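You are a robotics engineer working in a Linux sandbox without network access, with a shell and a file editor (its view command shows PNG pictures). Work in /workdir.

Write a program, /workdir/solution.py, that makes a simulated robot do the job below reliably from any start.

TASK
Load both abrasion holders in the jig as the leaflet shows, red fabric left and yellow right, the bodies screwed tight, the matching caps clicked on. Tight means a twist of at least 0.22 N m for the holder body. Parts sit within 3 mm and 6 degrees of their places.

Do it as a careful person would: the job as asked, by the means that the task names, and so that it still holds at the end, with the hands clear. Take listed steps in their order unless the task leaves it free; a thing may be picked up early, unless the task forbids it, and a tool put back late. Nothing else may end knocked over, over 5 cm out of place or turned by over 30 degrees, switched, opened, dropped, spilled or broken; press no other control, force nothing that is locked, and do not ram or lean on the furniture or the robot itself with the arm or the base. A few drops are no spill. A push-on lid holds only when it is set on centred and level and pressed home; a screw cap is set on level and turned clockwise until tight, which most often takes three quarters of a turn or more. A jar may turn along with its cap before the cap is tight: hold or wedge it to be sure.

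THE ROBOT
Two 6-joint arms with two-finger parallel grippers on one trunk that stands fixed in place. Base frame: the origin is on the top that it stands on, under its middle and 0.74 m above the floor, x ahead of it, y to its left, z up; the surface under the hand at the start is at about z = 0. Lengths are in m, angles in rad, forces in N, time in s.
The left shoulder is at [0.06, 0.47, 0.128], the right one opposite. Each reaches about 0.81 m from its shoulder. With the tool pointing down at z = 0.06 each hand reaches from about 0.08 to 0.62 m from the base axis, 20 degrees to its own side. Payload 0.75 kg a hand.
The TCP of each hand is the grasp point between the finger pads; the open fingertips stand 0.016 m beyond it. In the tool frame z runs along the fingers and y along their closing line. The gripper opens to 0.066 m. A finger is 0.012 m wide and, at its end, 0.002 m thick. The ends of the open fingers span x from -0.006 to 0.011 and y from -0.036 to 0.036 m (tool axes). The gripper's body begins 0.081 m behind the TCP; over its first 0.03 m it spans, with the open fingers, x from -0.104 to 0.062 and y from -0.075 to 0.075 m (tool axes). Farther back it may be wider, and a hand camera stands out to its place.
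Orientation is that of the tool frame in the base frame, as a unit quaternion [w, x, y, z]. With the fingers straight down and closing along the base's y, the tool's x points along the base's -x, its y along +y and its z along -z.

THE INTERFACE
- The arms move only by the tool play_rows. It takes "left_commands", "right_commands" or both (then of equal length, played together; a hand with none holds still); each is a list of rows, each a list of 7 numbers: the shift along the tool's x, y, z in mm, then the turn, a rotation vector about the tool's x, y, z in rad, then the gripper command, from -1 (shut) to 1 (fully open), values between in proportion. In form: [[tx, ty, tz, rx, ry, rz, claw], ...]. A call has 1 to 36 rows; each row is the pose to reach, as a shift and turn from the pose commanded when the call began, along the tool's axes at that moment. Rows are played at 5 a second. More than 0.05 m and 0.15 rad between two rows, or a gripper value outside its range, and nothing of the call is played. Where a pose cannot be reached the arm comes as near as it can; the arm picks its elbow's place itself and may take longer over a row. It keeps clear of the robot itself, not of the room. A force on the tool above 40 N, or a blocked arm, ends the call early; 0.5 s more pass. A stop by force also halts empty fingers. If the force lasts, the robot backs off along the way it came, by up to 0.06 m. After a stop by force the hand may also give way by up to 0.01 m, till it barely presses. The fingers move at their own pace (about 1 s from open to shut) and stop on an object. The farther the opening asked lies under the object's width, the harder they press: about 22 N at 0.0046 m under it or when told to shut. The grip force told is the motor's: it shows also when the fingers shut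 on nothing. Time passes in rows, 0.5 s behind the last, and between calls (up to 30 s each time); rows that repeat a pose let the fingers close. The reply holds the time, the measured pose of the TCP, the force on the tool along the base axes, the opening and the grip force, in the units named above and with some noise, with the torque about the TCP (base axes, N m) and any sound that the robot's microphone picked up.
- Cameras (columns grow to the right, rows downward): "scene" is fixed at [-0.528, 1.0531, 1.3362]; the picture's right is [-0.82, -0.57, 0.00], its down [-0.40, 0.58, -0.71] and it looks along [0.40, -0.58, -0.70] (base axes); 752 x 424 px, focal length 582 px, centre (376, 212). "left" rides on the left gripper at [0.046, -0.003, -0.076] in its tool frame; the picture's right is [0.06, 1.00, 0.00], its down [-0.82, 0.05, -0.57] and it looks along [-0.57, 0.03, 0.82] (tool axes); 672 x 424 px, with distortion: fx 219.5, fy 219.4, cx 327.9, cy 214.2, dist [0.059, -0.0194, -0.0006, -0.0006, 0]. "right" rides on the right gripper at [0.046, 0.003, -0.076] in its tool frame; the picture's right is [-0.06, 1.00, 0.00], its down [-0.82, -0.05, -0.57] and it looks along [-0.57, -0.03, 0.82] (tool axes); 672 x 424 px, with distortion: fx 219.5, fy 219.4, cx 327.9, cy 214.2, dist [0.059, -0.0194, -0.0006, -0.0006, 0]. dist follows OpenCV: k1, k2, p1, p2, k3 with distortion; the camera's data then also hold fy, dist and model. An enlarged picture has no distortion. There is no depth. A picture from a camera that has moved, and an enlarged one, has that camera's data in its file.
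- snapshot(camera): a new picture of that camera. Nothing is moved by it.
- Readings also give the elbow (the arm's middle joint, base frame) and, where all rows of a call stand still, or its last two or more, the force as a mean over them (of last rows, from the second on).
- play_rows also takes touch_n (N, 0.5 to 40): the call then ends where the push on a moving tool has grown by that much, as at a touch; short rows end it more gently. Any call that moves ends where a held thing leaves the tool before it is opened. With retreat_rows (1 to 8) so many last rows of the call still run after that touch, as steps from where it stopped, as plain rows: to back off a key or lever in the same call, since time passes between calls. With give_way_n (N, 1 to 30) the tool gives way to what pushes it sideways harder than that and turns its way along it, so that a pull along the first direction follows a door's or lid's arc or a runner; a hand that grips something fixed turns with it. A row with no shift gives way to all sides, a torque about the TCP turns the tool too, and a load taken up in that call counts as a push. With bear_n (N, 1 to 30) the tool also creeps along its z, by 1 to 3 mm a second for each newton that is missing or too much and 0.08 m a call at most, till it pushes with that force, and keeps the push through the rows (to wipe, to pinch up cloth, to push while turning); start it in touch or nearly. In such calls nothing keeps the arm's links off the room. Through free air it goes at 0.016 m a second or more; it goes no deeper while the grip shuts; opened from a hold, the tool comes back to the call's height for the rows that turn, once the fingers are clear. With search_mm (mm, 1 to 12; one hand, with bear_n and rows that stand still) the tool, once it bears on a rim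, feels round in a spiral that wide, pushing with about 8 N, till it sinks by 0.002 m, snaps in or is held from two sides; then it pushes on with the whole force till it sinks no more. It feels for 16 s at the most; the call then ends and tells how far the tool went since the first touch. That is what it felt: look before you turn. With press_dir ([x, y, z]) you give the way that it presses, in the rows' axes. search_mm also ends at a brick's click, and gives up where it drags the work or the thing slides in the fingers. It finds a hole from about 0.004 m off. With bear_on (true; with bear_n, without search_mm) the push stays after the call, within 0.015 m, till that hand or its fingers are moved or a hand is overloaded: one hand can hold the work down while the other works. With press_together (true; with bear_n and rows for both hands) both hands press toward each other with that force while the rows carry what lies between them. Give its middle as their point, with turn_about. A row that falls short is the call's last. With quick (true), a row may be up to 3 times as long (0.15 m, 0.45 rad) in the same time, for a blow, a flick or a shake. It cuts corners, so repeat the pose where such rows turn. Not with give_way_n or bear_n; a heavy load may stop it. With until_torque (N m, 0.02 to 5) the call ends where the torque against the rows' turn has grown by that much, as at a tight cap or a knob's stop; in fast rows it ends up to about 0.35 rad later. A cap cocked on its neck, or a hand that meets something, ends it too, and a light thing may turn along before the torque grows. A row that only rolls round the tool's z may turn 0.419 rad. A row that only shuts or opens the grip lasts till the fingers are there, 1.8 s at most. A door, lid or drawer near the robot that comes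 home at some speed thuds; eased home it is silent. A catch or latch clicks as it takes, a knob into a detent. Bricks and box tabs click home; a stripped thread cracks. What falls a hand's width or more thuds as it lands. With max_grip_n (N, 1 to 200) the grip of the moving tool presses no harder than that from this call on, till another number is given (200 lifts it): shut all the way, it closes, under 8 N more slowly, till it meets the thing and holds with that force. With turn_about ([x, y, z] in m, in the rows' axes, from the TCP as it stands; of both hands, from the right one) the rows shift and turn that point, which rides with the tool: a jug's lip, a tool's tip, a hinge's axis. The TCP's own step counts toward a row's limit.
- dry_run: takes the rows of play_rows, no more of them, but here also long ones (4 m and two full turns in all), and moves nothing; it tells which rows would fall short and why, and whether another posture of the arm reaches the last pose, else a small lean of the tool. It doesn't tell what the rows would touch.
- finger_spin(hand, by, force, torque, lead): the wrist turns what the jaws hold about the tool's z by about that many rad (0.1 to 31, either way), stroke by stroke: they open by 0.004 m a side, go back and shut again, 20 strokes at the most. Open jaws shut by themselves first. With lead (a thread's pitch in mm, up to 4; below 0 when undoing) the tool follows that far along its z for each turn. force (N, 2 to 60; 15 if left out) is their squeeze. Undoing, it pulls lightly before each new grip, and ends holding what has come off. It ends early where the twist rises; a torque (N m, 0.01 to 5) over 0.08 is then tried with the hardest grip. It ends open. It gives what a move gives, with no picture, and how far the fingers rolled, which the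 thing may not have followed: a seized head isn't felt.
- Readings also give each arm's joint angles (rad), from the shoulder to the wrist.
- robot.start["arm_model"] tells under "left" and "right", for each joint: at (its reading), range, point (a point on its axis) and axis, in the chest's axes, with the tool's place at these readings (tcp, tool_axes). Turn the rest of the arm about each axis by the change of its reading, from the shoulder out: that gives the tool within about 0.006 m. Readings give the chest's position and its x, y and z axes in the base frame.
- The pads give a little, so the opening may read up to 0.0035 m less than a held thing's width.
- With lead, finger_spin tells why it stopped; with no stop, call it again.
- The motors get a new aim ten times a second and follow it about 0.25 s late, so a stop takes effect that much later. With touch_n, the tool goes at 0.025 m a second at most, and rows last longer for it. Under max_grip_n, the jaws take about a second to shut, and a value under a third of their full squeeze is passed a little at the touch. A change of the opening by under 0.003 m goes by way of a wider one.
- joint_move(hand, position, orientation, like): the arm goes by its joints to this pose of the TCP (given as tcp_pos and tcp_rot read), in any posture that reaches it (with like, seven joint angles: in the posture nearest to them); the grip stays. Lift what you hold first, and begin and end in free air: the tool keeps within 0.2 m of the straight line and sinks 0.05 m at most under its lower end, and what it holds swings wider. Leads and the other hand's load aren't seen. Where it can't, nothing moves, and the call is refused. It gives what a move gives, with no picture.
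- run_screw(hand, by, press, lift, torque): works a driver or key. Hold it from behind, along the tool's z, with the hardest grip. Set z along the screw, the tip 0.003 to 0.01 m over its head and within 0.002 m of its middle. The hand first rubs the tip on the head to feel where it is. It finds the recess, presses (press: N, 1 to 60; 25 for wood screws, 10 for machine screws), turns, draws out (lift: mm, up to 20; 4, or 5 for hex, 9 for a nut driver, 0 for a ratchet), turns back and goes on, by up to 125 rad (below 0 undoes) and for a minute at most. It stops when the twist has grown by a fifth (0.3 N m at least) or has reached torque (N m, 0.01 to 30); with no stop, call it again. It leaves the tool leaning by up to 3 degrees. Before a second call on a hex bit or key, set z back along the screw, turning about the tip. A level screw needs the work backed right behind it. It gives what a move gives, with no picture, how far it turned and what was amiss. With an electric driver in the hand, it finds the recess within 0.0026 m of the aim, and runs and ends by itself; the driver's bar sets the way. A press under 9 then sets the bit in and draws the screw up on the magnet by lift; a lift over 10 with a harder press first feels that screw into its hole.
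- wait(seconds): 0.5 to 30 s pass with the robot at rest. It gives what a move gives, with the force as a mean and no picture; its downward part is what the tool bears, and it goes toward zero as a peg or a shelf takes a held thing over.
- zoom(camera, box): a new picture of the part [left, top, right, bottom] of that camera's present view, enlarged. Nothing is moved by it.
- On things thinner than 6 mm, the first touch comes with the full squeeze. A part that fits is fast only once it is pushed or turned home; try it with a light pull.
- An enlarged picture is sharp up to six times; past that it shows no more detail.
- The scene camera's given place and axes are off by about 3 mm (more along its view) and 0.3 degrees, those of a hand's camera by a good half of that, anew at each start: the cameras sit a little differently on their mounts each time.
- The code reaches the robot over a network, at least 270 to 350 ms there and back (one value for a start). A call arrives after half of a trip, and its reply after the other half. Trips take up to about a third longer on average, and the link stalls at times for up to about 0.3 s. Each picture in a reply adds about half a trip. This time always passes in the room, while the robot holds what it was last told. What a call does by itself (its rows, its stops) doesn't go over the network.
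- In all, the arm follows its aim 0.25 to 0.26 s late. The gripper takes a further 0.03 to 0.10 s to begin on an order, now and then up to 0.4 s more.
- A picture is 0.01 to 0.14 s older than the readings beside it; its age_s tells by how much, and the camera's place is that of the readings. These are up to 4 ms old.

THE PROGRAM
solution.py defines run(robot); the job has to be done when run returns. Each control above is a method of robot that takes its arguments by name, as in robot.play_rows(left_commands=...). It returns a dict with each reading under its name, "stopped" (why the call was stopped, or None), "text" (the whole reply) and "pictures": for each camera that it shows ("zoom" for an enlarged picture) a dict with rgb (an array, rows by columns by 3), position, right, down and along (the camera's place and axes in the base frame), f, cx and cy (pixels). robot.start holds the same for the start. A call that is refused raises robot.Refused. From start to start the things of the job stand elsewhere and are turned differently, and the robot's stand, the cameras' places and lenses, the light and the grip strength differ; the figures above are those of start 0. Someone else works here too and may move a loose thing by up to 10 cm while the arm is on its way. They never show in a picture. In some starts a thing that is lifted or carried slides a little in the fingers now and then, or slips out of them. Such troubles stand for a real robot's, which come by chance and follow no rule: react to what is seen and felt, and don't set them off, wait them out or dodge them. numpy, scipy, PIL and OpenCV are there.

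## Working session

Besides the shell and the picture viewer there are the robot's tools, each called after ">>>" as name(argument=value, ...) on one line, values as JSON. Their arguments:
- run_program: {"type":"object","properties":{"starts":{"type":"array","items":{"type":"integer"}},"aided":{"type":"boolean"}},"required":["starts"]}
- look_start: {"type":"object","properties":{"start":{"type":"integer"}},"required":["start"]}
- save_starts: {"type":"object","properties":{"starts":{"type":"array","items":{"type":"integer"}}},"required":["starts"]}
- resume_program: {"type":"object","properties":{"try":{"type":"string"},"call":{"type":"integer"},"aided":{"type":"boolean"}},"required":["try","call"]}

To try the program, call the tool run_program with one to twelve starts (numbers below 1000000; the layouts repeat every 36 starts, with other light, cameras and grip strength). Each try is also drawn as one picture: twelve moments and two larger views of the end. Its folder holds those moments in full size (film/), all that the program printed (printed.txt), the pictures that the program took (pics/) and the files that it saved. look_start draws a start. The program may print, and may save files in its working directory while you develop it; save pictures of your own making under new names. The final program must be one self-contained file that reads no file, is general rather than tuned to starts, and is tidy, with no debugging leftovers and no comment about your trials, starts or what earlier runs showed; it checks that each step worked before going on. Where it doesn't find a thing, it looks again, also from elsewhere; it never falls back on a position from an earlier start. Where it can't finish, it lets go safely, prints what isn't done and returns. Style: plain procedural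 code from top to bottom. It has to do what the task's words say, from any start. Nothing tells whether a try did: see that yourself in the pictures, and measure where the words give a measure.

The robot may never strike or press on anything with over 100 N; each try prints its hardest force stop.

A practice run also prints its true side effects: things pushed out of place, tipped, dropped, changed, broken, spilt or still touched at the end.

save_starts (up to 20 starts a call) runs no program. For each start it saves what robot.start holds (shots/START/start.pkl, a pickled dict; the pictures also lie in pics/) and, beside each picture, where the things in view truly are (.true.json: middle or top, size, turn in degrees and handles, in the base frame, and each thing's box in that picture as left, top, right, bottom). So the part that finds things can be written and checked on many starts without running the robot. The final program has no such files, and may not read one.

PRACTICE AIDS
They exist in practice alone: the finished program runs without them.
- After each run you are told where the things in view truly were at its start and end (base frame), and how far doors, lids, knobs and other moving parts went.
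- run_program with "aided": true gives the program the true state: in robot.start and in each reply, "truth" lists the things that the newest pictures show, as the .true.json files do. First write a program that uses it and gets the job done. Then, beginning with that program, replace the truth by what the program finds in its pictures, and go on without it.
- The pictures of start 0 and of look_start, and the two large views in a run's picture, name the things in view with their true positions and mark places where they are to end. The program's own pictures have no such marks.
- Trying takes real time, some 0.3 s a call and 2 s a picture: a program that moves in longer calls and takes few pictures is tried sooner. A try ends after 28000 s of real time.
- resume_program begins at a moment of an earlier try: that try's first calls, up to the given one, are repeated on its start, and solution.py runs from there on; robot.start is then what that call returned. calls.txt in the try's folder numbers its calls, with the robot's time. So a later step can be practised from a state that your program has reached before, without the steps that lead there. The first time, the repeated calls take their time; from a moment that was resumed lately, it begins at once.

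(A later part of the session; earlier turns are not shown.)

```bash
cd /workdir/dev; sed -n 1,420p p3b.py
```

```text
# ---------------------------------------------------------------- gripping and setting down

# How each kind is held: fingertips above its foot, width there, opening to go round it, place along the tool's x.
GRIPS = {kind: SimpleNamespace(tips=tips, width=width, opening=opening, x=x) for kind, (tips, width, opening, x) in {
    "nut": (0.01, 0.0436, 0.06, 0.004),
    "fabric": (-0.0012, 0.038, 0.054, 0.0045),
    "foam": (-0.0004, 0.038, 0.054, 0.0045),
    "insert": (0.0095, 0.012, 0.028, 0.004),
    "body": (0.005, 0.052, 0.066, 0.001),
    "spindle": (0.0575, 0.01, 0.034, 0.003),
    "weight": (0.006, 0.052, 0.066, 0.003),
    "cap": (0.003, 0.018, 0.034, 0.004),
}.items()}
DISCS = ("fabric", "foam")
UPPER = ("spindle", "weight", "cap")        # these go in high enough for the tool to lean as it likes
HEADINGS = np.arange(-18, 18) * np.pi / 18
LEANS = (0, 0.3, -0.35, 0.55, -0.6, 0.8)    # of the tool when it grips, the more awkward the later


def tilt(part):
    return np.arccos(np.clip(part.R[2, 2], -1, 1))


def top(part):
    return corners(part)[:, 2].max()


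def in_tool(part, p, R):
    return placed(part.kind, (part.p - p) @ R, R.T @ part.R)


def load_pose(hand):
    return in_world(hand.held, *pose(hand))


def upright_lean(held):
    """The tool's lean at which a held part stands upright."""
    return np.arctan2(-held.R[0, 2], -held.R[2, 2])


def grip_pose(part, R, along=None):
    """Where the tool with these axes takes a part; one that lies on its side, that far from its foot."""
    grip, axis = GRIPS[part.kind], part.R[:, 2]
    askew = upright_lean(in_tool(part, part.p, R))
    if along is not None:
        return part.p + axis * along - R @ [grip.x, 0, TIP - 0.0045 * np.cos(leaning(R)) ** 2], R
    if abs(askew) < 0.21:
        return part.p + axis * grip.tips - R @ [grip.x, 0, TIP], R
    return part.p + axis * (grip.tips + 0.002 * abs(askew)) - R @ [grip.x + 0.004 * np.sign(askew), 0, TIP], R


def places_on_side(kind):
    """How far from its foot a part can be gripped when it lies on its side, the best place first."""
    if kind == "spindle":
        return 0.069, 0.083, 0.035, 0.023, 0.011
    return [max(0.62 * height(kind), GRIPS[kind].tips + 0.004) if kind != "body" else 0.008]


def grip_poses(part, leans):
    """The poses of the tool in which it can take a part.

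    One that is tilted much is taken across its tilt; one that stands on its head, so that it can be laid on its side.
    """
    if tilt(part) < 0.3:
        along_part = axes_toward(part.R[:, 2] if tilt(part) > 0.04 else UP)
        return [grip_pose(part, along_part @ downward(yaw, lean)) for yaw in HEADINGS for lean in leans]
    if tilt(part) > 2.8 and part.kind in UPPER:
        return [grip_pose(flipped(part), downward(yaw, lean)) for yaw in HEADINGS for lean in leans if abs(lean) > 0.55]
    toward = np.arctan2(part.R[1, 2], part.R[0, 2])
    if part.kind in DISCS:
        return [grip_pose(part, downward(yaw), 0) for yaw in (toward, toward + np.pi)]
    if tilt(part) < 0.75:
        return [grip_pose(part, downward(toward, -tilt(part))), grip_pose(part, downward(toward + np.pi, tilt(part)))]
    return [grip_pose(part, downward(yaw, lean), along) for along in places_on_side(part.kind)
            for yaw in (toward, toward + np.pi) for lean in leans]


def hover_level(part):
    """The height from which the open hand looks at a part."""
    return max(top(part) + 0.012, CRUISE) + TIP


def best_pose(hand, poses, level, obstacles, kind, preferred, shunned=()):
    """Of these poses, each approached from level, the one with most room and near the preferred heading; or None."""
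    plans = []
    for p, R in poses:
        if can_stand(hand, np.r_[p[:2], level], R):
            room = min(clearance(obstacles, p, R, GRIPS[kind].opening, None, GRIPS[kind].width), room_at_base(hand, p, R))
            if abs(leaning(R)) > 0.1:
                at, axes = straightening(hand, p, R)[-1]
                at = np.r_[at[:2], min(ceiling(hand, at), 0.25)]
                room = min(room, clearance(obstacles, at, axes, GRIPS[kind].opening) - 0.01, room_at_base(hand, at, axes))
            yaw = unwrapped(hand, p, R)
            merit = (min(room, 0.012) - 0.002 * abs(yaw - preferred) - 0.006 * abs(leaning(R))
                     - 0.005 * sum(abs(wrap(yaw - other)) < 0.5 for other in shunned))
            plans.append(SimpleNamespace(hand=hand, p=p, R=R, yaw=yaw, room=room, merit=merit))
    return max(plans, key=lambda plan: plan.merit, default=None)


def plan_grip(hand, part, obstacles, leans=(0,), shunned=()):
    preferred = np.arctan2(part.R[1, 2], part.R[0, 2]) if tilt(part) > 0.75 else bearing(hand, part.p)
    return best_pose(hand, grip_poses(part, leans), hover_level(part), obstacles, part.kind, preferred, shunned)


def choose_grip(job, part, takers):
    """The best grip of either hand, rather a taker's, or None. The tool leans only where it has to."""
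    for leans in (LEANS[:1], LEANS[:4], LEANS):
        plans = [plan_grip(hand, part, posts(job, part), leans, job.failed_headings) for hand in job.hands]
        plans = [plan for plan in plans if plan and plan.room > -0.005]
        if any(plan.room > 0.003 for plan in plans):
            break
    bonus = 0.02 if part.kind == "spindle" else 0.008
    return max(plans, default=None, key=lambda plan: plan.merit + bonus * any(plan.hand is hand for hand in takers)
               + 0.01 * min(ceiling(plan.hand, plan.p, plan.R), 0.2))


def locate(job, view, part):
    """Find where exactly a part is, from close above it. Returns how far that is from where it was thought to be."""
    if part.place == "loose":
        others = [other for other in job.parts if other.place == "jig"]
        seen = fit_part([view], part, np.array([0.003, 0.003, 0.0007, 0.03, 0.03, 0.03]), 0.003, others)
    elif part.place == "mat":
        seen = fit_standing(view, part, 0.009)
        if seen.support < 0.45:
            seen = max(strays(job, view, [part.name], part.p, 0.06, part), key=lambda stray: stray.score, default=seen)
    elif part.kind == "spindle":
        seen = fit_part([view], part, np.array([0.001, 0.001, 0, 0.02, 0.02, 0]), 0.003, floor=0.03)
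    else:
        discs = [disc for disc in discs_on_rack([view], part.name, part.pedestal) if disc.score > 0.25]
        fits = [(fit_on_rack(view, disc), disc.score) for disc in discs or [part]]
        seen = max(fits, key=lambda fit: fit[0].support + fit[1])[0]
        note('   discs', [(round(float(s), 2), round(float(tilt(d)), 2), round(float(d.support), 2)) for d, s in fits])  #dbg
    note('   seen', view.index, part.name, seen.support, (seen.p - part.p) * 1000, seen.R[:, 2])  #dbg
    seen.name = part.name
    if seen.support < 0.45 or part.place == "mat" and not has_its_texture(view, seen):
        part.place = "lost" if part.place == "loose" else part.place
        raise Moved(f"the {part.name} is not where it was")
    shift = np.linalg.norm(seen.p - part.p) + 0.03 * np.linalg.norm(seen.R[:, 2] - part.R[:, 2])
    part.p, part.R = seen.p, seen.R
    return shift


def holds(hand, kind):
    return -0.0038 < hand.width - GRIPS[kind].width < 0.0015


def check_grip(hand, kind):
    if not holds(hand, kind):
        raise Trouble(f"the {hand.name} hand does not hold the {kind}")


def close_round(hand, part, goal, R):
    """Lower the open fingers round a part and shut them; a little higher up if they meet a wider step of it."""
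    deeper = 0.0015 if part.kind in DISCS and part.place == "mat" else 0.0
    part.place = "lost"
    if goal[2] < top(part) + TIP:
        settle(hand, np.r_[goal[:2], top(part) + TIP + 0.008], R, 0.002, 3)
    for higher in (0.0, 0.0013):
        if higher:
            set_opening(hand, GRIPS[part.kind].opening)
        settle(hand, goal + UP * 0.006, R, 0.0012, 4)
        for beyond in (deeper, deeper + 0.002):
            move(hand, goal + UP * (higher - beyond), R, 0.008)
            note('   lower', (pose(hand)[0] - goal) * 1000)  #dbg
            if pose(hand)[0][2] < goal[2] + 0.003 + higher:
                break
        else:
            raise Trouble(f"the fingers do not get round the {part.name}")
        set_opening(hand, 0.0)
        note('   gripped', part.name, hand.width * 1000, hand.reply[hand.name + '_grip_force'], (pose(hand)[0] - goal) * 1000)  #dbg
        if hand.width < GRIPS[part.kind].width + 0.0015:
            break
    check_grip(hand, part.kind)


def pick(job, part, takers):
    """Look at a part from above, grip it and lift it. Returns the hand that holds it."""
    for _ in range(3):
        plan = choose_grip(job, part, takers)
        if plan is None:
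            part.place = "lost" if part.place == "loose" else part.place
            raise Trouble(f"the {part.name} cannot be gripped as it lies")
        hand = plan.hand
        note('pick', hand.name, part.name, part.p * 1000, 'yaw', plan.yaw, leaning(plan.R), 'room', plan.room * 1000, 't', hand.robot.t)  #dbg
        hand.trim, hand.opening = np.zeros(3), GRIPS[part.kind].opening
        job.failed_headings.append(plan.yaw)
        travel(job, hand, np.r_[plan.p[:2], hover_level(part)], plan.R)
        job.failed_headings.pop()
        view = look_at_jig(job, hand)
        if locate(job, view, part) < 0.007:
            break
    if job.wary:
        check_surroundings(job, view, part.p)
    goal, R = max(grip_poses(part, LEANS),
                  key=lambda option: np.trace(option[1].T @ plan.R) - np.linalg.norm(option[0] - plan.p))
    job.failed_headings.append(plan.yaw)
    close_round(hand, part, goal, R)
    held = in_tool(part, *pose(hand))
    held.p[1], held.R = 0, turn(np.cross(held.R[:, 2], unit(held.R[:, 2] * [1, 0, 1]))) @ held.R
    hand.load, hand.held, hand.gripped, part.place = part, held, held, "hand"
    move(hand, goal + UP * (0.032 if part.kind == "spindle" else 0.025), R, 0.008)
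    check_grip(hand, part.kind)
    job.failed_headings = []
    return hand


def fit_load(views, gripped):
    """Fit a held part, in the tool's frame, as it was gripped or as slid and turned between the pads."""
    kind, pivot = gripped.kind, UP * TIP

    def fit(start, spread, search):
        seen = fit_part(views, start, np.array(spread), search, axes=np.eye(3)[:, [0, 2, 1]], pivot=pivot)
        swing = seen.R[:, 2] - gripped.R[:, 2]
        seen.shift = np.linalg.norm(seen.p - gripped.p + swing * ((pivot - gripped.p) @ gripped.R[:, 2]))
        seen.merit = (seen.support - 0.3) * min(seen.edges / usual, 1) - 6 * seen.shift - 0.3 * np.linalg.norm(swing)
        return seen

    def best(fits):
        return max(fits, key=lambda seen: seen.merit)

    def moved(shift, angle):
        about = turn([0, angle, 0])
        return placed(kind, pivot + about @ (gripped.p - pivot) + [shift, 0, 0], about @ gripped.R)

    usual = len(edge_matches(views, gripped, (), -1.0)) + 1
    swings = (0, -0.04, 0.04, -0.08, 0.08) if kind == "spindle" else (0,)
    close = best(fit(moved(0, angle), [0.0015, 0.0006, 0.0006, 0.01, 0.01, 0.02], 0.003) for angle in swings)
    if close.support > 0.72:
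        return close
    sinking = 0.0006 if kind in DISCS else 0.005
    starts = [(angle, shift) for angle in np.linspace(-0.3, 0.3, 13 if kind == "spindle" else 5) for shift in (0, -0.007, 0.007)]
    slid = best(fit(moved(shift, angle), [0.008, sinking, 0.0006, 0.01, 0.01, 0.08], 0.008)
                for angle, shift in starts)
    ray = unit(centre(slid) - views[0].p)
    slid = best(fit(placed(kind, slid.p + ray * depth, slid.R), [0.001, 0.0008, 0.0005, 0.01, 0.01, 0.04], 0.001)
                for depth in ((0,) if kind in DISCS else (0, -0.003, 0.003, -0.006, 0.006)))
    note('   slid?', close.support, slid.support, close.merit, slid.merit, (centre(slid) - centre(gripped)) * 1000, upright_lean(slid) - upright_lean(gripped))  #dbg
    return slid if slid.merit > close.merit + 0.05 else close


def glimpse(hand):
    """An enlarged picture of the held part, with the camera's pose in the tool's frame."""
    kind = hand.held.kind
    view = look_closely(hand, centre(load_pose(hand)), np.hypot(radius(kind), height(kind) / 3))
    p, R = view.tool
    view.p, view.R, view.tool = (view.p - p) @ R, R.T @ view.R, (np.zeros(3), np.eye(3))
    return view


def measure_load(hand):
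    """Find how the part sits in the fingers. Returns whether it shows there.

    It is seen from two heights, so that edges behind it are not taken for its own.
    """
    check_grip(hand, hand.held.kind)
    if not hand.glimpses:
        hand.glimpses.append(glimpse(hand))
        rise(hand, pose(hand)[0][2] + 0.015)
    hand.glimpses[2:] = []
    hand.glimpses.append(glimpse(hand))
    seen = fit_load(hand.glimpses, hand.gripped)
    latest = edge_matches(hand.glimpses[-1:], seen, (), -1.0)
    note('   held', hand.glimpses[-1].index, seen.kind, seen.support, np.mean(latest), (centre(seen) - centre(hand.gripped)) * 1000, upright_lean(seen))  #dbg
    LOG[hand.glimpses[-1].index].update(held=seen, gripped=hand.gripped, tool=pose(hand))  #dbg
    if len(hand.glimpses) > 2 and sum(latest) < 0.7 * seen.support * len(latest):
        hand.glimpses = []
        return measure_load(hand)
    if seen.support > 0.4:
        hand.held = placed(seen.kind, seen.p, seen.R)
        hand.gripped = hand.held if seen.shift > 0.003 else hand.gripped
    return seen.support > 0.4


def let_go(hand, place):
    """Open the fingers and rise clear of the part."""
    part, at = hand.load, load_pose(hand)
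    part.p, part.R, part.place, hand.load = at.p, at.R, place, None
    set_opening(hand, GRIPS[part.kind].opening)
    rise(hand, hover_level(part) + 0.004)


def rise(hand, level):
    p, R = aimed_pose(hand)
    move(hand, np.r_[p[:2], max(min(level, ceiling(hand, p, R) + 0.01), p[2])], R, 0.012)


def stays_lying(held):
    return held.kind in UPPER and abs(upright_lean(held)) > 0.9


def resting_pose(held, spot, yaw):
    """The tool's pose that puts a held part on the mat, as upright as it can be got. Discs fall flat by themselves."""
    lean = upright_lean(held) - np.copysign(np.pi / 2, upright_lean(held)) * stays_lying(held)
    R = downward(yaw, 0 if held.kind in DISCS else np.clip(lean, -0.35, 0.8))
    lowest = (np.r_[corners(held), TIP_CORNERS] @ R[2]).min()
    return np.r_[(spot - R @ centre(held))[:2], -lowest], R


def plan_stopover(job, giver, takers, obstacles):
    """A free spot on the mat where the giver can put its part and a taker can grip it again among these obstacles."""
    held, now, best = giver.held, posts(job), None
    lying = stays_lying(held)
    spots = [np.array([x, y, 0.0]) for x in np.arange(0.08, 0.36, 0.0125) for y in np.arange(-0.275, 0.276, 0.0125)]
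    size = max(radius(held.kind), height(held.kind) / 2)
    gaps = [(np.linalg.norm(obstacles[:, :2] - spot[:2], axis=1) - obstacles[:, 2]).min() - size for spot in spots]
    for taker in takers:
        usable = [(min(gap, 0.035) - 0.03 * np.linalg.norm(spot - job.jig), spot) for gap, spot in zip(gaps, spots)
                  if gap > 0.006 and min(ceiling(giver, spot), ceiling(taker, spot)) > CRUISE + 0.035]
        for _, spot in sorted(usable, key=lambda entry: -entry[0])[:120:3]:
            for headings in HEADINGS[::2, None] if lying else [HEADINGS]:
                poses = [resting_pose(held, spot, yaw) for yaw in headings]
                there = in_world(held, *poses[0]) if lying else placed(held.kind, spot)
                give = best_pose(giver, poses, cruising_level(giver), now, held.kind, bearing(giver, spot))
                take = give and plan_grip(taker, there, obstacles)
                if take and is_fit_to_set_in(in_tool(there, take.p, take.R)) \
                        and (best is None or min(give.merit, take.merit) > best.merit + 0.001):
                    best = SimpleNamespace(spot=spot, yaw=give.yaw, merit=min(give.merit, take.merit),
                                           room=min(give.room, take.room))
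            if best and best.merit > 0.009:
                return best
    if best is None or best.room < -0.002:
        raise Trouble(f"there is no free spot for the {giver.load.name}")
    return best


def set_down(job, hand, takers, obstacles):
    """Put the held part on the mat where one of the takers gets at it."""
    part, stopover = hand.load, plan_stopover(job, hand, takers, obstacles)
    note('set down', hand.name, part.name, stopover.spot * 1000, 'yaw', stopover.yaw, 'room', stopover.room * 1000, 't', hand.robot.t)  #dbg
    p, R = resting_pose(hand.held, stopover.spot, stopover.yaw)
    travel(job, hand, np.r_[p[:2], cruising_level(hand)], R)
    view = look_at_jig(job, hand)
    if job.wary:
        check_surroundings(job, view, stopover.spot)
    shows = holds(hand, part.kind) and measure_load(hand)
    p, R = resting_pose(hand.held, stopover.spot, stopover.yaw)
    settle(hand, p + UP * 0.008, R, 0.002, 3)
    move(hand, p - UP * 0.0025, R, 0.006)
    note('   down', (pose(hand)[0] - p) * 1000)  #dbg
    stands = shows and part.kind != "spindle" and tilt(load_pose(hand)) < (0.9 if part.kind in DISCS else 0.2)
    let_go(hand, "mat" if stands else "lost")
    if stands:
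        part.p[2], part.R = 0.0, np.eye(3)


# ---------------------------------------------------------------- building a holder

COLLAR = 0.022                  # top of a nut in its pocket
SLANT = 0.45                    # the fabric goes in aslant: if it caught on the collar, it would jam in the nut's hole
# Height of each kind's foot when it is set in, and when it meets the rim or tip that it has to pass on the way there.
SEATS = {"nut": (0.008, 0.0123), "fabric": (0.0105, 0.029), "foam": (0.0125, COLLAR), "insert": (0.0162, COLLAR),
         "body": (0.021, 0.0345), "spindle": (0.038, 0.0575), "weight": (0.092, 0.13), "cap": (0.12, 0.13)}
BODY_TIGHT = 0.0165             # the body's foot when it is screwed home
TIGHT = 0.45                    # N m read, with the wrist's friction, when the body's twist is well above what is asked


def tool_for(held, foot, yaw):
    """The tool's pose that has a held part's foot there: upright, a fabric aslant, a nut with its flats as the pocket's."""
    lean = upright_lean(held) if abs(upright_lean(held)) > 0.02 else 0
    if held.kind == "fabric":
        lean += SLANT
    if held.kind == "nut":
        axes = downward(yaw, lean) @ held.R
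        yaw -= wrap(np.arctan2(axes[1, 0], axes[0, 0]), np.pi / 3)
    R = downward(yaw, lean)
    return foot - R @ held.p, R


def is_fit_to_set_in(held):
    if held.kind == "spindle" and (UP * TIP - held.p) @ held.R[:, 2] < 0.042:
        return False
    return -0.6 < upright_lean(held) < 1.8 if held.kind in UPPER else abs(upright_lean(held)) < 0.15


def plan_seating(hand, holder, held, obstacles, aside=0.0):
    """How this hand best sets a part, held like that, into the holder; None if it cannot."""
    seat, entry = SEATS[held.kind]
    foot = np.r_[holder.axis, entry if held.kind in DISCS else seat]
    obstacles = obstacles[(np.linalg.norm(obstacles[:, :2] - holder.axis, axis=1) > 0.015) & (obstacles[:, 3] > 0.02)]
    poses = [tool_for(held, foot, yaw) for yaw in (HEADINGS if upright_lean(held) < 0.6 else [bearing(hand, foot)])]
    plan = best_pose(hand, poses, poses[0][0][2] - foot[2] + entry + 0.016, obstacles, held.kind, -0.8 * holder.side + aside)
    return plan if plan and plan.room > 0 and is_fit_to_set_in(held) else None


def usual_hold(kind, lying=False):
    part = placed(kind, np.zeros(3), axes_toward([1, 0, 0] if lying else UP))
    return in_tool(part, *grip_pose(part, downward(0), places_on_side(kind)[0] if lying else None))


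def drag_free(job, disc):
    """Drag a disc that cannot be gripped down its slope, off whatever it leans on. Returns whether it had to be."""
    grip = choose_grip(job, disc, [])
    if grip is not None and grip.room > -0.004:
        return False
    middle, downhill = centre(disc), unit(disc.R[:, 2] * [1, 1, 0])
    poses = [(middle + UP * (COLLAR + TIP), downward(yaw)) for yaw in HEADINGS]
    plans = [best_pose(hand, poses, hover_level(disc), posts(job, disc), "insert", bearing(hand, middle))
             for hand in job.hands]
    plan = max(filter(None, plans), key=lambda plan: plan.merit + 0.01 * (plan.hand is job.working), default=None)
    disc.place = "lost"
    if plan is None or plan.room < 0:
        raise Trouble(f"the {disc.name} cannot be got at")
    note('drag', disc.name, middle * 1000, downhill, 't', plan.hand.robot.t)  #dbg
    travel(job, plan.hand, np.r_[middle[:2], hover_level(disc)], plan.R)
    look_at_jig(job, plan.hand)
    press_on(plan.hand, [middle, np.r_[middle[:2], corners(disc)[:, 2].min() + 0.002] + downhill * 0.025])
    disc.p = disc.p + downhill * 0.025
    return True


def fetch(job, holder, part):
    """Get the part into a hand that can set it in, by way of the mat if need be. Returns that hand and its heading."""
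    for _ in range(5):
        if part.place == "lost" and not find_again(job, part):
            raise Trouble(f"the {part.name} is lost")
        if part.place == "loose" and part.kind in DISCS and drag_free(job, part):
            continue
        hold = usual_hold(part.kind, part.kind in UPPER and tilt(part) > 1.0)
```

```bash
cd /workdir/dev; sed -n 420,820p p3b.py
```

```text
        hold = usual_hold(part.kind, part.kind in UPPER and tilt(part) > 1.0)
        takers = [hand for hand in job.hands if plan_seating(hand, holder, hold, posts(job, part))]
        if not takers:
            raise Trouble(f"no hand gets the {part.name} into the jig")
        hand = pick(job, part, takers)
        plan = plan_seating(hand, holder, hand.held, posts(job))
        if plan:
            return hand, plan.yaw
        set_down(job, hand, takers, posts(job))
    raise Trouble(f"the {part.name} does not get to a hand that can set it in")


def line_up(job, hand, foot, yaw):
    """Bring the held part to rest with its foot there, checked in pictures. Returns the tool's heading."""
    for attempt in range(4):
        look_at_jig(job, hand)
        if not measure_load(hand) or not is_fit_to_set_in(hand.held):
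            raise Trouble(f"the {hand.load.name} does not sit in the fingers as it should")
        p, R = tool_for(hand.held, foot, yaw)
        yaw, miss = heading(R), np.linalg.norm((load_pose(hand).p - foot)[:2])
        if attempt and miss < 0.0007 + 0.0003 * attempt and np.linalg.norm(turn_vector(pose(hand)[1] @ R.T)) < 0.035:
            break
        settle(hand, p, R, 0.0007, 4, point=hand.held.p)
    note('   lined up', attempt, (load_pose(hand).p - foot) * 1000)  #dbg
    return yaw


def press_to(hand, foot, yaw):
    """Lower the held part gently until its foot is there. Returns whether it got there."""
    for beyond in (0.0025, 0.005):
        move(hand, *tool_for(hand.held, foot - UP * beyond, yaw), 0.006)
        note('   pressed', (load_pose(hand).p - foot) * 1000, np.array(hand.reply[hand.name + '_force']), hand.heard)  #dbg
        if load_pose(hand).p[2] < foot[2] + 0.002:
            return True
    return False


def feel_for_hole(hand, force):
    """Let the held part, which bears on a rim, feel round for its hole."""
    down = -forward(hand, hand.command)[1][2]
    play(hand, [hand.command] * 3, bear_n=force, search_mm=4, press_dir=down.tolist())
    hand.aim, hand.command, hand.lifting, hand.adrift = hand.q.copy(), hand.q - hand.lag, False, True


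def click_on(hand, axis, yaw):
    """Press the held cap down, harder and harder, until it is heard to snap on. Returns whether it did."""
    for beyond in (0.005, 0.008, 0.011, 0.014):
        if "snap" not in hand.heard:
            move(hand, *tool_for(hand.held, np.r_[axis, SEATS["cap"][0] - beyond], yaw), 0.006)
            note('   pressed on', beyond * 1000, (load_pose(hand).p - np.r_[axis, 0.12]) * 1000, np.array(hand.reply[hand.name + '_force']), hand.heard)  #dbg
    if "snap" not in hand.heard:
        feel_for_hole(hand, 16)
    return "snap" in hand.heard


def lower_in(hand, axis, yaw):
    """Lower the lined-up part to its seat; a disc only to the nut's collar. Returns whether it got there."""
    kind = hand.held.kind
    seat, entry = SEATS[kind]
    if kind in DISCS:
        tips = ((TIP_CORNERS - hand.held.p) @ pose(hand)[1][2]).min()
        settle(hand, *tool_for(hand.held, np.r_[axis, COLLAR + 0.001 - min(tips, 0)], yaw), 0.0005, point=hand.held.p)
        note('   over the nut', (load_pose(hand).p - np.r_[axis, COLLAR]) * 1000)  #dbg
        return True
    if kind == "body":
        settle(hand, *tool_for(hand.held, np.r_[axis, seat + 0.005], yaw), 0.0007, 4, point=hand.held.p)
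    first = seat if entry - seat < 0.008 or kind == "body" else entry - 0.005
    if not press_to(hand, np.r_[axis, first], yaw):
        feel_for_hole(hand, 7)
        axis = load_pose(hand).p[:2]
    elif first == seat:
        return True
    seated = "snap" in hand.heard or press_to(hand, np.r_[axis, seat], yaw)
    # Pushed by leaning fingers, a cap would turn between them; it is then pressed on afterwards.
    if kind == "cap" and abs(upright_lean(hand.held)) < 0.2:
        return click_on(hand, axis, yaw)
    return seated or kind in UPPER and load_pose(hand).p[2] < entry - (0.006 if kind == "cap" else 0.011)


def set_in(job, hand, holder, yaw):
    """Set the held part into its holder and let go of it once it is seated."""
    entry = SEATS[hand.held.kind][1]
    note('set in', hand.name, hand.load.name, holder.side, 'yaw', yaw, upright_lean(hand.held), 't', hand.robot.t)  #dbg
    travel(job, hand, *tool_for(hand.held, np.r_[holder.axis, entry + 0.016], yaw))
    for _ in range(3):
        yaw = line_up(job, hand, np.r_[holder.axis, entry + 0.004], yaw)
        if lower_in(hand, holder.axis, yaw):
            check_grip(hand, hand.held.kind)
            return let_go(hand, "unchecked")
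        move(hand, *tool_for(hand.held, np.r_[load_pose(hand).p[:2], entry + 0.016], yaw), 0.008)
        anchor(hand)
        hand.glimpses = []
    raise Trouble(f"the {hand.load.name} does not go in")


def hover_over(job, holder, part, aside=0.0):
    """Bring an empty hand over a part in the holder, looking from the usual side or aside from it. Returns the hand."""
    hold = usual_hold("foam" if part.kind in DISCS else part.kind)
    plans = [plan_seating(hand, holder, hold, posts(job, part), aside) for hand in job.hands]
    plan = max(filter(None, plans), key=lambda plan: plan.merit + 0.01 * (plan.hand is job.working), default=None)
    if plan is None:
        raise Trouble("the jig is out of reach")
    plan.hand.opening = OPEN
    travel(job, plan.hand, np.r_[plan.p[:2], min(hover_level(part) + 0.004, ceiling(plan.hand, plan.p))], plan.R)
    look_at_jig(job, plan.hand)
    return plan.hand


def press_on(hand, path, depth=0.0035):
    """Lead the closed fingertips through these points, bearing on what is there. Returns how far above the last they stay."""
    R = downward(heading(aimed_pose(hand)[1]))
    path = [point - R @ [0.0045, 0, TIP] for point in path]
    set_opening(hand, 0.0)
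    settle(hand, path[0] + UP * 0.008, R, 0.002, 3)
    for p in path:
        move(hand, p - UP * depth, R, 0.005)
    above = pose(hand)[0][2] - path[-1][2]
    rise(hand, max(path[0][2] + 0.016, CRUISE + TIP))
    note('   felt', above * 1000, hand.heard)  #dbg
    return above


def roll(hand, by, step, **options):
    """Turn the tool clockwise, as seen from above, by its last joint alone. Returns why it was stopped, or None."""
    change, count = np.r_[np.zeros(5), -by * hand.side], int(np.ceil(abs(by) / step)) or 1
    hand.aim = hand.aim + change
    commands = [hand.command + change * (i + 1) / count for i in range(count)]
    return play(hand, commands + commands[-1:], **options)


def screw_down(hand, holder):
    """Screw the body down, stroke by stroke. Returns whether it got tight."""
    grip, twists = np.r_[holder.axis, 0.025 + TIP], [0.0]
    hand.opening, first_roll = OPEN, hand.side * hand.aim[5]
    move(hand, grip + UP * 0.03, downward(heading(aimed_pose(hand)[1])), 0.012)
    turned = 0.0  #dbg
    for _ in range(9):
        roll(hand, hand.side * hand.aim[5] - 2.5, 0.14)
        R = downward(heading(aimed_pose(hand)[1]))
        settle(hand, grip, R, 0.0008, 4)
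        set_opening(hand, 0.0)
        check_grip(hand, "body")
        move(hand, grip - UP * 0.002, R)
        begun, steps = hand.q[5], []  #dbg
        twists.append(0.0)
        if roll(hand, 4.8, 0.14, until_torque=0.15):
            steps.append(hand.torque)  #dbg
            for _ in range(18):
                if twists[-1] < TIGHT:
                    roll(hand, 0.02, 0.02)
                    twists[-1] = max(twists[-1], hand.torque)
                    steps.append(hand.torque)  #dbg
        turned += abs(begun - hand.q[5]); note('   stroke', turned, hand.torque, np.array(steps), (pose(hand)[0] - grip) * 1000)  #dbg
        set_opening(hand, OPEN)
        # A weak grip slips before the full twist; then two strokes have to come near it.
        tight = twists[-1] >= TIGHT or sorted(twists)[-2] > 0.7 * TIGHT
        if tight:
            break
    rise(hand, 0.075 + TIP)
    roll(hand, hand.side * hand.aim[5] - first_roll, 0.14)
    anchor(hand)
    return tight


def press_disc(hand, holder, disc):
    """Press a disc down in the nut. Returns whether it feels as low as it should.

    One that lies on the collar is drawn in first. One that has caught is stroked toward the side that feels high.
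    """
    middle = np.r_[holder.axis, SEATS[disc.kind][0] + height(disc.kind)]
    lying = disc.p + disc.R[:, 2] * height(disc.kind)
    drawn = [lying, np.r_[holder.axis, lying[2]]] if np.linalg.norm((lying - middle)[:2]) > 0.006 else []
    above = press_on(hand, drawn + [middle])
    ways = np.c_[hexagon(0.007)[::2], np.zeros(3)]
    for aside in (0, 1.0, -1.0):
        if above < 0.002:
            break
        heights = np.array([press_on(hand, [middle + way]) for way in ways])
        if heights.max() > 0.002:
            uphill = turn(UP * aside) @ unit(heights @ ways)
            note('   stroke disc', heights * 1000, uphill, [(t['centre'], t['tilt']) for t in getattr(hand.robot, 'truth', []) if disc.name in t['name']], holder.axis * 1000)  #dbg
            rim = np.r_[holder.axis, COLLAR + 0.002]
            press_on(hand, [middle + UP * above, rim + uphill * 0.012, rim + uphill * 0.02])
        above = press_on(hand, [middle])
    return abs(above) < 0.002


def secure(hand, holder, part):
    """Press a disc down, screw a body tight or click a cap on. Returns whether the part feels right."""
    kind = part.kind
    level = (BODY_TIGHT if kind == "body" else SEATS[kind][0]) + height(kind)
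    if kind in DISCS:
        return press_disc(hand, holder, part)
    if kind == "body":
        if not screw_down(hand, holder):
            return False
        return abs(press_on(hand, [np.r_[holder.axis, level] + aimed_pose(hand)[1][:, 0] * [0.006, 0.006, 0]])) < 0.0025
    for depth in (0.01, 0.015, 0.02):
        if kind == "cap" and "snap" not in hand.heard:
            press_on(hand, [np.r_[holder.axis, level]], depth)
    return kind != "cap" or "snap" in hand.heard


def shows_colour(view, disc):
    """Whether the face of a disc shows in its colour where it is thought to lie."""
    prepare(view)
    face = disc.p + np.c_[np.r_[hexagon(0.004), hexagon(0.01)], np.full(12, height(disc.kind))]
    share = sample(view.colours[colour_of(disc)], project(view, face)[None]).mean()
    note('   colour', view.index, disc.name, share, {c: round(float(sample(m, project(view, face)[None]).mean()), 2) for c, m in view.colours.items()})  #dbg
    return share > 0.5


def shows_in_place(job, hand, holder, part):
    """Check in a picture that the part sits in its place, and learn where exactly the next one has to go."""
    if hand.opening < 0.02:
        set_opening(hand, OPEN)
    view = look_at_jig(job, hand)
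    expected = placed(part.kind, np.r_[holder.axis, BODY_TIGHT if part.kind == "body" else SEATS[part.kind][0]])
    note('   truth', [(t['name'], ((t['centre'][:2] - job.jig[:2]) * 1000).round(1).tolist(), t['foot_top_z'], t['tilt']) for t in getattr(hand.robot, 'truth', []) if np.hypot(*(np.array(t['centre'][:2]) - holder.axis)) < 0.035 and abs(t['foot_top_z'][0] - expected.p[2]) < 0.012 and part.name.split()[-1] in t['name']])  #dbg
    if part.kind in DISCS:
        part.p, part.R = expected.p, expected.R
        return shows_colour(view, part)
    seen = fit_part([view], expected, np.array([0.001, 0.001, 0, 0, 0, 0.02]), 0.002, holder.parts, floor=0.0123)
    note('   inspect', view.index, part.name, seen.support, seen.x * 1000)  #dbg
    if seen.support < 0.45 or np.linalg.norm(seen.p - expected.p) > 0.002:
        return False
    part.p, part.R = seen.p, seen.R
    if part.kind in ("nut", "body"):
        holder.axis = seen.p[:2]
    if part.kind in ("spindle", "weight"):
        spindle = part if part.kind == "spindle" else holder.parts[-1]
        view = look_closely(hand, spindle.p + UP * 0.085, 0.015)
        others = [other for other in (*holder.parts, part) if other is not spindle]
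        seen = fit_part([view], spindle, np.array([0.002, 0.002, 0, 0, 0, 0]), 0.003, others, floor=0.11)
        note('   spindle top', view.index, seen.support, seen.x * 1000)  #dbg
        if seen.support > 0.4:
            holder.axis = seen.p[:2]
    return True


def is_at_seat(job, holder, part):
    """Whether a part that was searched for lies in its place; a disc, whether it can be pressed into it."""
    off, above = np.linalg.norm(part.p[:2] - holder.axis), part.p[2] - SEATS[part.kind][0]
    if part.kind in DISCS:
        return off < (0.014 if part.kind == "foam" and job.wary else 0.008) and above < 0.015
    return off < 0.002 and above < 0.0025 and tilt(part) < 0.1


def install(job, holder, name):
    """Put the next part into the holder and make sure that it is in."""
    candidates = [part for part in job.parts if part.name == name and part.place != "jig"]
    if not candidates:
        raise Trouble(f"no {name} was found")
    part = max(candidates, key=lambda part: (part.place in ("unchecked", "loose"), part.p[1] * holder.side))
    if part.place == "unchecked" or part.place == "loose" and is_at_seat(job, holder, part):
        part.place = "unchecked"
        hand = hover_over(job, holder, part)
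    else:
        hand, yaw = fetch(job, holder, part)
        set_in(job, hand, holder, yaw)
        part.p, part.R = np.r_[holder.axis, SEATS[part.kind][0]], np.eye(3)
        if abs(leaning(pose(hand)[1])) > 0.2:
            hand = hover_over(job, holder, part)
    if not (secure(hand, holder, part) and (shows_in_place(job, hand, holder, part) or any(
            shows_in_place(job, hover_over(job, holder, part, aside), holder, part) for aside in (1.0, -1.0)))):
        part.place = "lost"
        raise Trouble(f"the {name} does not sit as it should")
    part.place = "jig"
    holder.parts.append(part)
    for hand in job.hands:
        hand.heard = ""


def clear_the_jig(job):
    """Move aside any weight or cap that the gripper would not get at once the spindles stand in the holders."""
    towers = [[*holder.axis, r, up] for holder in job.holders for r, up in ((0.011, 0.136), (0.028, 0.116))]
    for part in [part for part in job.parts if part.place == "mat"]:
        later = np.r_[posts(job, part), towers]
        plans = [plan_grip(hand, part, later) for hand in job.hands]
        if any(plans) and all(plan.room < 0.002 for plan in filter(None, plans)):
            set_down(job, pick(job, part, job.hands), job.hands, later)


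# ---------------------------------------------------------------- the job

def sink(job, hand):
    """Lower the hand where it is, until it or what it holds is about to touch."""
    (p, R), obstacles = aimed_pose(hand), posts(job)
    while hand.load and min(clearance(obstacles, p, R, hand.opening, hand.held),
                            corners(in_world(hand.held, p, R))[:, 2].min()) > 0.003:
        p = p - UP * 0.002
    move(hand, p, R, 0.008)


def make_safe(job):
    """After a mishap: put what is still held on the mat, or open the fingers and rise."""
    hand, job.wary = job.working, False
    if hand is None:
        return
    hand.opening = 0.0 if hand.load else hand.opening
    set_opening(hand, hand.opening)
    if hand.load and hand.width > 0.5 * GRIPS[hand.load.kind].width:
        part = hand.load
        try:
            set_down(job, hand, [hand], posts(job))
            part.place = "lost"
            return
        except Trouble:
            sink(job, hand)
    if hand.load:
        at = load_pose(hand)
        hand.load.p, hand.load.R, hand.load.place, hand.load = at.p * [1, 1, 0], at.R, "lost", None
    if hand.width > 0.002:
        set_opening(hand, min(max(hand.opening, hand.width + 0.012), OPEN))
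    rise(hand, pose(hand)[0][2] + 0.04)


def persist(job, step, *arguments):
    """Do a step; if it goes wrong, find out how things lie now and try again."""
    failure = None
    for attempt in range(8):
        try:
            if failure:
                make_safe(job)
                lost = [part for part in job.parts if part.place == "lost"]
                found = all(find_again(job, part) for part in lost)
                if not found or not lost and (isinstance(failure, Moved) or attempt % 2 == 0):
                    survey(job)
            job.wary = attempt < 3
            return step(job, *arguments)
        except (Trouble, ValueError, cv2.error, job.hands[0].robot.Refused) as trouble:
            if not isinstance(trouble, Trouble): import traceback; note('!! CRASH', traceback.format_exc()[-700:])  #dbg
            note('!! trouble', trouble)  #dbg
            failure = trouble
    raise Trouble(failure)


def new_job(robot):
    job = SimpleNamespace(hands=[new_hand(robot, name) for name in ("left", "right")], jig=None, leaflet=None,
                          parts=[], holders=[], working=None, wary=True, failed_headings=[])
    for side, colour in ((1, "red"), (-1, "yellow")):
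        names = ["nut", colour + " fabric", "foam", "insert", "body", "spindle", "weight", colour + " cap"]
        job.holders.append(SimpleNamespace(side=side, colour=colour, names=names, parts=[], axis=None))
    return job


def get_ready(job):
    for hand in job.hands:
        anchor(hand)
        move(hand, np.array([0.27, 0.42 * hand.side, 0.2]), downward(0), 0.04)
    find_jig(job)
    for holder in job.holders:
        holder.axis = job.jig[:2] + [0, POCKET * holder.side]
    views = []
    for hand in sorted(job.hands, key=lambda hand: hand is not job.working):
        views += calibrate(job, hand)
    persist(job, survey, views)


def finish(job):
    """Leave nothing in the fingers and take the hands away from the work."""
    hand = job.working
    try:
        if hand is not None and len(job.holders[-1].parts) < len(job.holders[-1].names):
            make_safe(job)
        if hand is not None:
            park(job, hand)
    except (Trouble, hand.robot.Refused) as trouble:
        print("The hand could not be taken away:", trouble)


def run(robot):
    robot = Counting(robot)  #dbg
    job = new_job(robot)
    if RESUME: job = restore(robot, RESUME)  #dbg
    try:
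        if not RESUME:  #dbg-if
            get_ready(job)
        for step, name in enumerate(job.holders[0].names):
            if step > STOP: break  #dbg
            if name == "spindle":
                persist(job, clear_the_jig)
            for holder in job.holders:
                if len(holder.parts) > step: continue  #dbg
                checkpoint(job, holder.names[step])  #dbg
                persist(job, install, holder, holder.names[step])
    except (Trouble, robot.Refused) as trouble:
        print("Stopped:", trouble)
    except Exception as e: import traceback; print('CRASH', [l.strip() for l in traceback.format_exc().split('\n') if 'File' in l][-2:], repr(e)[:200]); dump(robot); return  #dbg
    finish(job)
    for holder in job.holders:
        missing = holder.names[len(holder.parts):]
        if missing:
            print(f"Not done in the {holder.colour} holder:", ", ".join(missing))
    print('t', robot.t, 'cpu', int(time.process_time()), 'MB', __import__('resource').getrusage(0).ru_maxrss // 1000, [len(h.parts) for h in job.holders], [t.replace('trouble ', '')[3:50] for t in TEXT if t.startswith('!!') and 'dropped' not in t][:8]); dump(robot)  #dbg
```

```bash
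cd /workdir/dev; cat p2d.py; cat n.sh
```

```text
# ---------------------------------------------------------------- finding a part that has fallen

CELL = 0.0025                   # of the grid on which a fallen part is searched
TWO_SIDED = ("fabric", "foam", "weight")    # these are the same either way up


def axes_toward(axis):
    """A part's axes when its own points along axis."""
    about = np.cross(UP, axis)
    return turn((unit(about) if np.linalg.norm(about) > 1e-6 else np.array([1.0, 0, 0])) * np.arccos(np.clip(axis[2], -1, 1)))


def flipped(part):
    return placed(part.kind, part.p + part.R[:, 2] * height(part.kind), part.R * [1, -1, -1])


def is_wrong_way_round(views, cap):
    """Whether the views show a dark hole at the end of a cap that should be plain, and none at the other."""
    doubt = 0.0
    for view in views:
        seen = fit_part([view], cap, np.array([0.002] * 3 + [0.02] * 3), 0.003)
        facing = unit(view.p - centre(seen)) @ seen.R[:, 2]
        rings = np.array([np.c_[hexagon(r), np.full(6, height("cap") * (facing > 0))] for r in (0.006, 0.002)])
        pixels = project(view, seen.p + rings @ seen.R.T)
        rim, middle = np.median(sample(view.tones[..., 1], pixels), axis=1)
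        coloured = sample(np.maximum(view.colours["red"], view.colours["glossy yellow"]), pixels)[0].mean()
        doubt += facing * abs(facing) * coloured * (rim - middle - 0.07 - 0.08 * abs(facing))
        note('   cap end', view.index, facing, coloured, rim, middle)  #dbg
    return doubt > 0


def attitudes(kind):
    """Axes of a part for all the ways it may have come to lie."""
    step = min(0.0048 / max(radius(kind), height(kind) / 2), np.pi / 10)
    tilts = np.linspace(0, np.pi / 2, int(np.pi / 2 / step) + 2)
    if kind == "spindle":
        tilts = np.r_[0, tilts[tilts > 0.7], np.pi - tilts[tilts > 0.9]]
    elif kind not in TWO_SIDED:
        tilts = np.r_[tilts, np.pi - tilts[:-1]]
    return [axes_toward([np.sin(tilt) * np.cos(way), np.sin(tilt) * np.sin(way), np.cos(tilt)]) for tilt in tilts
            for way in np.linspace(0, 2 * np.pi, int(2 * np.pi * np.sin(tilt) / step) + 1, endpoint=False)]


def material(kind):
    """Some points well inside a part, in its own frame."""
    cloud = np.random.default_rng(0).uniform([-1, -1, 0], 1, (400, 3)) * [radius(kind), radius(kind), height(kind)]
    return cloud[is_inside(placed(kind, np.zeros(3)), cloud[None])[0]][:16]


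def known_edges(job, view, others):
    """Where the view shows edges of the jig and of the other parts."""
    points, tangents = jig_edges(job.jig, view.p)[:2]
    ends = [np.stack([points - 0.0025 * tangents, points + 0.0025 * tangents], 1)]
    for other in others:
        points, tangents = part_edges(other, view.p, [each for each in others if each is not other and each.place == "jig"])
        ends.append(other.p + np.stack([points - 0.0015 * tangents, points + 0.0015 * tangents], 1) @ other.R.T)
    lines = np.clip(project(view, np.concatenate(ends)), -9000, 9000).astype(np.int32)
    return cv2.polylines(np.zeros(view.rgb.shape[:2], np.float32), list(lines), False, 1, int(3 * view.focus[0] / 219))


def evidence(job, view, colour, others, xs, ys, zs):
    """How strongly, from 0 to 5, the view shows new edges of eight directions, and the colour, at each place of a grid."""
    prepare(view)
    eye, pixel = view.p, 0.001
    scales = np.minimum(eye[2] / np.maximum(eye[2] - zs, 0.01), 2.5)[:, None]
    rows, columns = eye[0] + (xs - eye[0]) * scales, eye[1] + (ys - eye[1]) * scales
    area = (rows.min(), rows.max() + 2 * pixel, columns.min(), columns.max() + 2 * pixel)
    tones, shown, new, tint = (ground_map(view, image, 0, area, pixel) for image in (
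        view.tones, off_leaflet(job, view), 1 - known_edges(job, view, others), view.colours[colour]))
    shown = cv2.erode(shown, np.ones((5, 5))) > 0.9
    along_x, along_y = (cv2.Sobel(tones, -1, *order) / 8 for order in ((0, 1), (1, 0)))
    total = (along_x ** 2 + along_y ** 2).sum(2) + 1e-9
    strength = np.clip(np.sqrt(total) / 0.07 - 0.2, 0, 1) * np.maximum(new, 0.3)
    maps = []
    for angle in np.arange(8) * np.pi / 8:
        across = ((along_y * np.cos(angle) - along_x * np.sin(angle)) ** 2).sum(2) / total
        maps.append(cv2.dilate((strength * across ** 3).astype(np.float32), np.ones((4, 4))))
    maps = np.rint(5 * np.where(shown, maps + [tint], 0.35)).astype(np.uint8)
    rows, columns = ((rows - area[0]) / pixel).astype(int), ((columns - area[2]) / pixel).astype(int)
    return np.ascontiguousarray(maps[:, rows[:, :, None], columns[:, None, :]])


def is_sunk(job, points):
    """Which points lie inside the table, the jig's plate or the rack's."""
    x, y, z = np.moveaxis(points - job.jig, -1, 0)
    level = np.select([(abs(x + 0.005) < 0.045) & (abs(y) < 0.095), (abs(x - RACK) < 0.02) & (abs(y) < 0.185)],
                      [PLATE_TOP, RACK_TOP], 0.0)
    return z < level - 0.001


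def rough_poses(job, views, part, others, obstacles, middle, reach):
    """Poses round middle at which the part's edges and colour show, the best first."""
    kind = part.kind
    size = np.hypot(radius(kind), height(kind) / 2)
    count, rim = 2 * int(reach / CELL) + 1, int(size / CELL) + 2
    xs, ys = (middle[i] + (np.arange(count + 2 * rim) - count // 2 - rim) * CELL for i in (0, 1))
    ground = np.zeros((count, count), np.float32)
    for x, y, r, top in obstacles[np.argsort(obstacles[:, 3])]:
        if top < 0.14:
            cv2.circle(ground, (int((y - ys[rim]) / CELL), int((x - xs[rim]) / CELL)), int((r + size) / CELL) + 1,
                       min(top, 0.135 if kind == "cap" else 0.06), -1)
    lifts = np.arange(int(ground.max() / CELL) + 2) * CELL
    carried = lifts[:, None, None] <= ground + CELL
    zs = np.arange(len(lifts) + 2 * rim) * CELL
    volumes = [evidence(job, view, colour_of(part), others, xs, ys, zs) for view in views]
    inner, poses = material(kind), []
    for R in attitudes(kind):
        lying = placed(kind, -R[:, 2] * height(kind) / 2, R)
        lying.p[2] -= np.concatenate(part_shapes([lying]))[:, 2].min()
        score = 0.0
        for view, volume in zip(views, volumes):
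            eye = view.p - np.r_[middle[:2], 0]
            points, tangents = part_edges(lying, eye, count=32)
            points, tangents = lying.p + points @ R.T, tangents @ R.T
            tangents = tangents - (eye - points) * (tangents[:, 2] / (eye - points)[:, 2])[:, None]
            channels = np.rint(np.arctan2(tangents[:, 1], tangents[:, 0]) * 8 / np.pi).astype(int) % 8
            channels = np.r_[channels, np.full(len(inner), 8)]
            cells = np.rint(np.r_[points, lying.p + inner @ R.T] / CELL).astype(int) + [rim, rim, 0]
            votes = np.zeros(carried.shape, np.uint8)
            for channel, (i, j, k) in zip(channels, np.maximum(cells, 0)):
                votes += volume[channel, k:k + len(lifts), i:i + count, j:j + count]
            score = score + votes * np.float32(0.2 / len(channels) / len(views))
        k, i, j = np.unravel_index((score * carried).argmax(), carried.shape)
        poses.append(placed(kind, lying.p + [xs[rim + i], ys[rim + j], lifts[k]], R))
        poses[-1].score = score[k, i, j]
    return sorted(poses, key=lambda pose: -pose.score)


def spot_part(job, views, part, obstacles, middle, reach):
    """The likeliest pose of a part that lies anyhow round middle, with a score."""
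    others = [other for other in job.parts if other is not part and other.place != "lost"
              and np.linalg.norm((other.p - middle)[:2]) < 1.5 * reach + 0.08]
    inner, tried, fits = material(part.kind), [], []

    def overlap(pose, solids):
        points = (pose.p + inner @ pose.R.T)[None]
        return np.any([is_sunk(job, points)] + [is_inside(solid, points) for solid in solids], 0).mean()

    def backing(view, pose, near):
        pose = fit_part([view], pose, np.array([0.002] * 3 + [0.01] * 3), 0.003, near)
        pixels = project(view, (pose.p + inner @ pose.R.T)[None])
        return pose.support * (0.3 + 0.7 * sample(view.colours[colour_of(part)] * off_leaflet(job, view), pixels).mean())

    for rough in rough_poses(job, views, part, others, obstacles, middle, reach):
        alike = [pose for pose in tried if np.linalg.norm(centre(pose) - centre(rough)) < 0.01
                 and pose.R[:, 2] @ rough.R[:, 2] > 0.5]
        if len(alike) >= 3 or overlap(rough, others) > 0.5:
            continue
        tried.append(rough)
        near = [other for other in others if np.linalg.norm((other.p - centre(rough))[:2]) < 0.08]
        seen = fit_part(views, rough, np.array([0.003] * 3 + [0.15] * 3), 0.003, near)
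        seen = fit_part(views, seen, np.array([0.002] * 3 + [0.08] * 3), 0.0015, near)
        # Each view is allowed a small error of its own, and one of three may be blocked.
        backings = sorted(backing(view, seen, near) for view in views)
        seen.score = 0.7 * np.mean(backings[-2:]) + 0.3 * backings[-1] * min(seen.support / 0.8, 1) - overlap(seen, near)
        seen.rough, seen.likeness = rough.score, np.array(backings)  #dbg
        fits.append(seen)
        if len(fits) == 14:
            break
    for f in sorted(fits, key=lambda f: -f.score)[:3]: note('   spot', [v.index for v in views], part.name, centre(f) * 1000, f.R[:, 2], 'score', f.score, f.support, f.likeness, f.rough, [g is f for g in fits].index(True))  #dbg
    return max(fits, key=lambda seen: seen.score, default=None)
#!/bin/bash
# n.sh RUN pattern before after
grep -v "stops so far: [0-9]*\(, the hardest at [0-9]* N\)\?'\]\|settle\|jig fit\|trim\|disc \|   cal" /workdir/runs/$1/notes.txt | grep -m${5:-1} -B$3 -A$4 "$2" | cut -c1-${W:-210}
```

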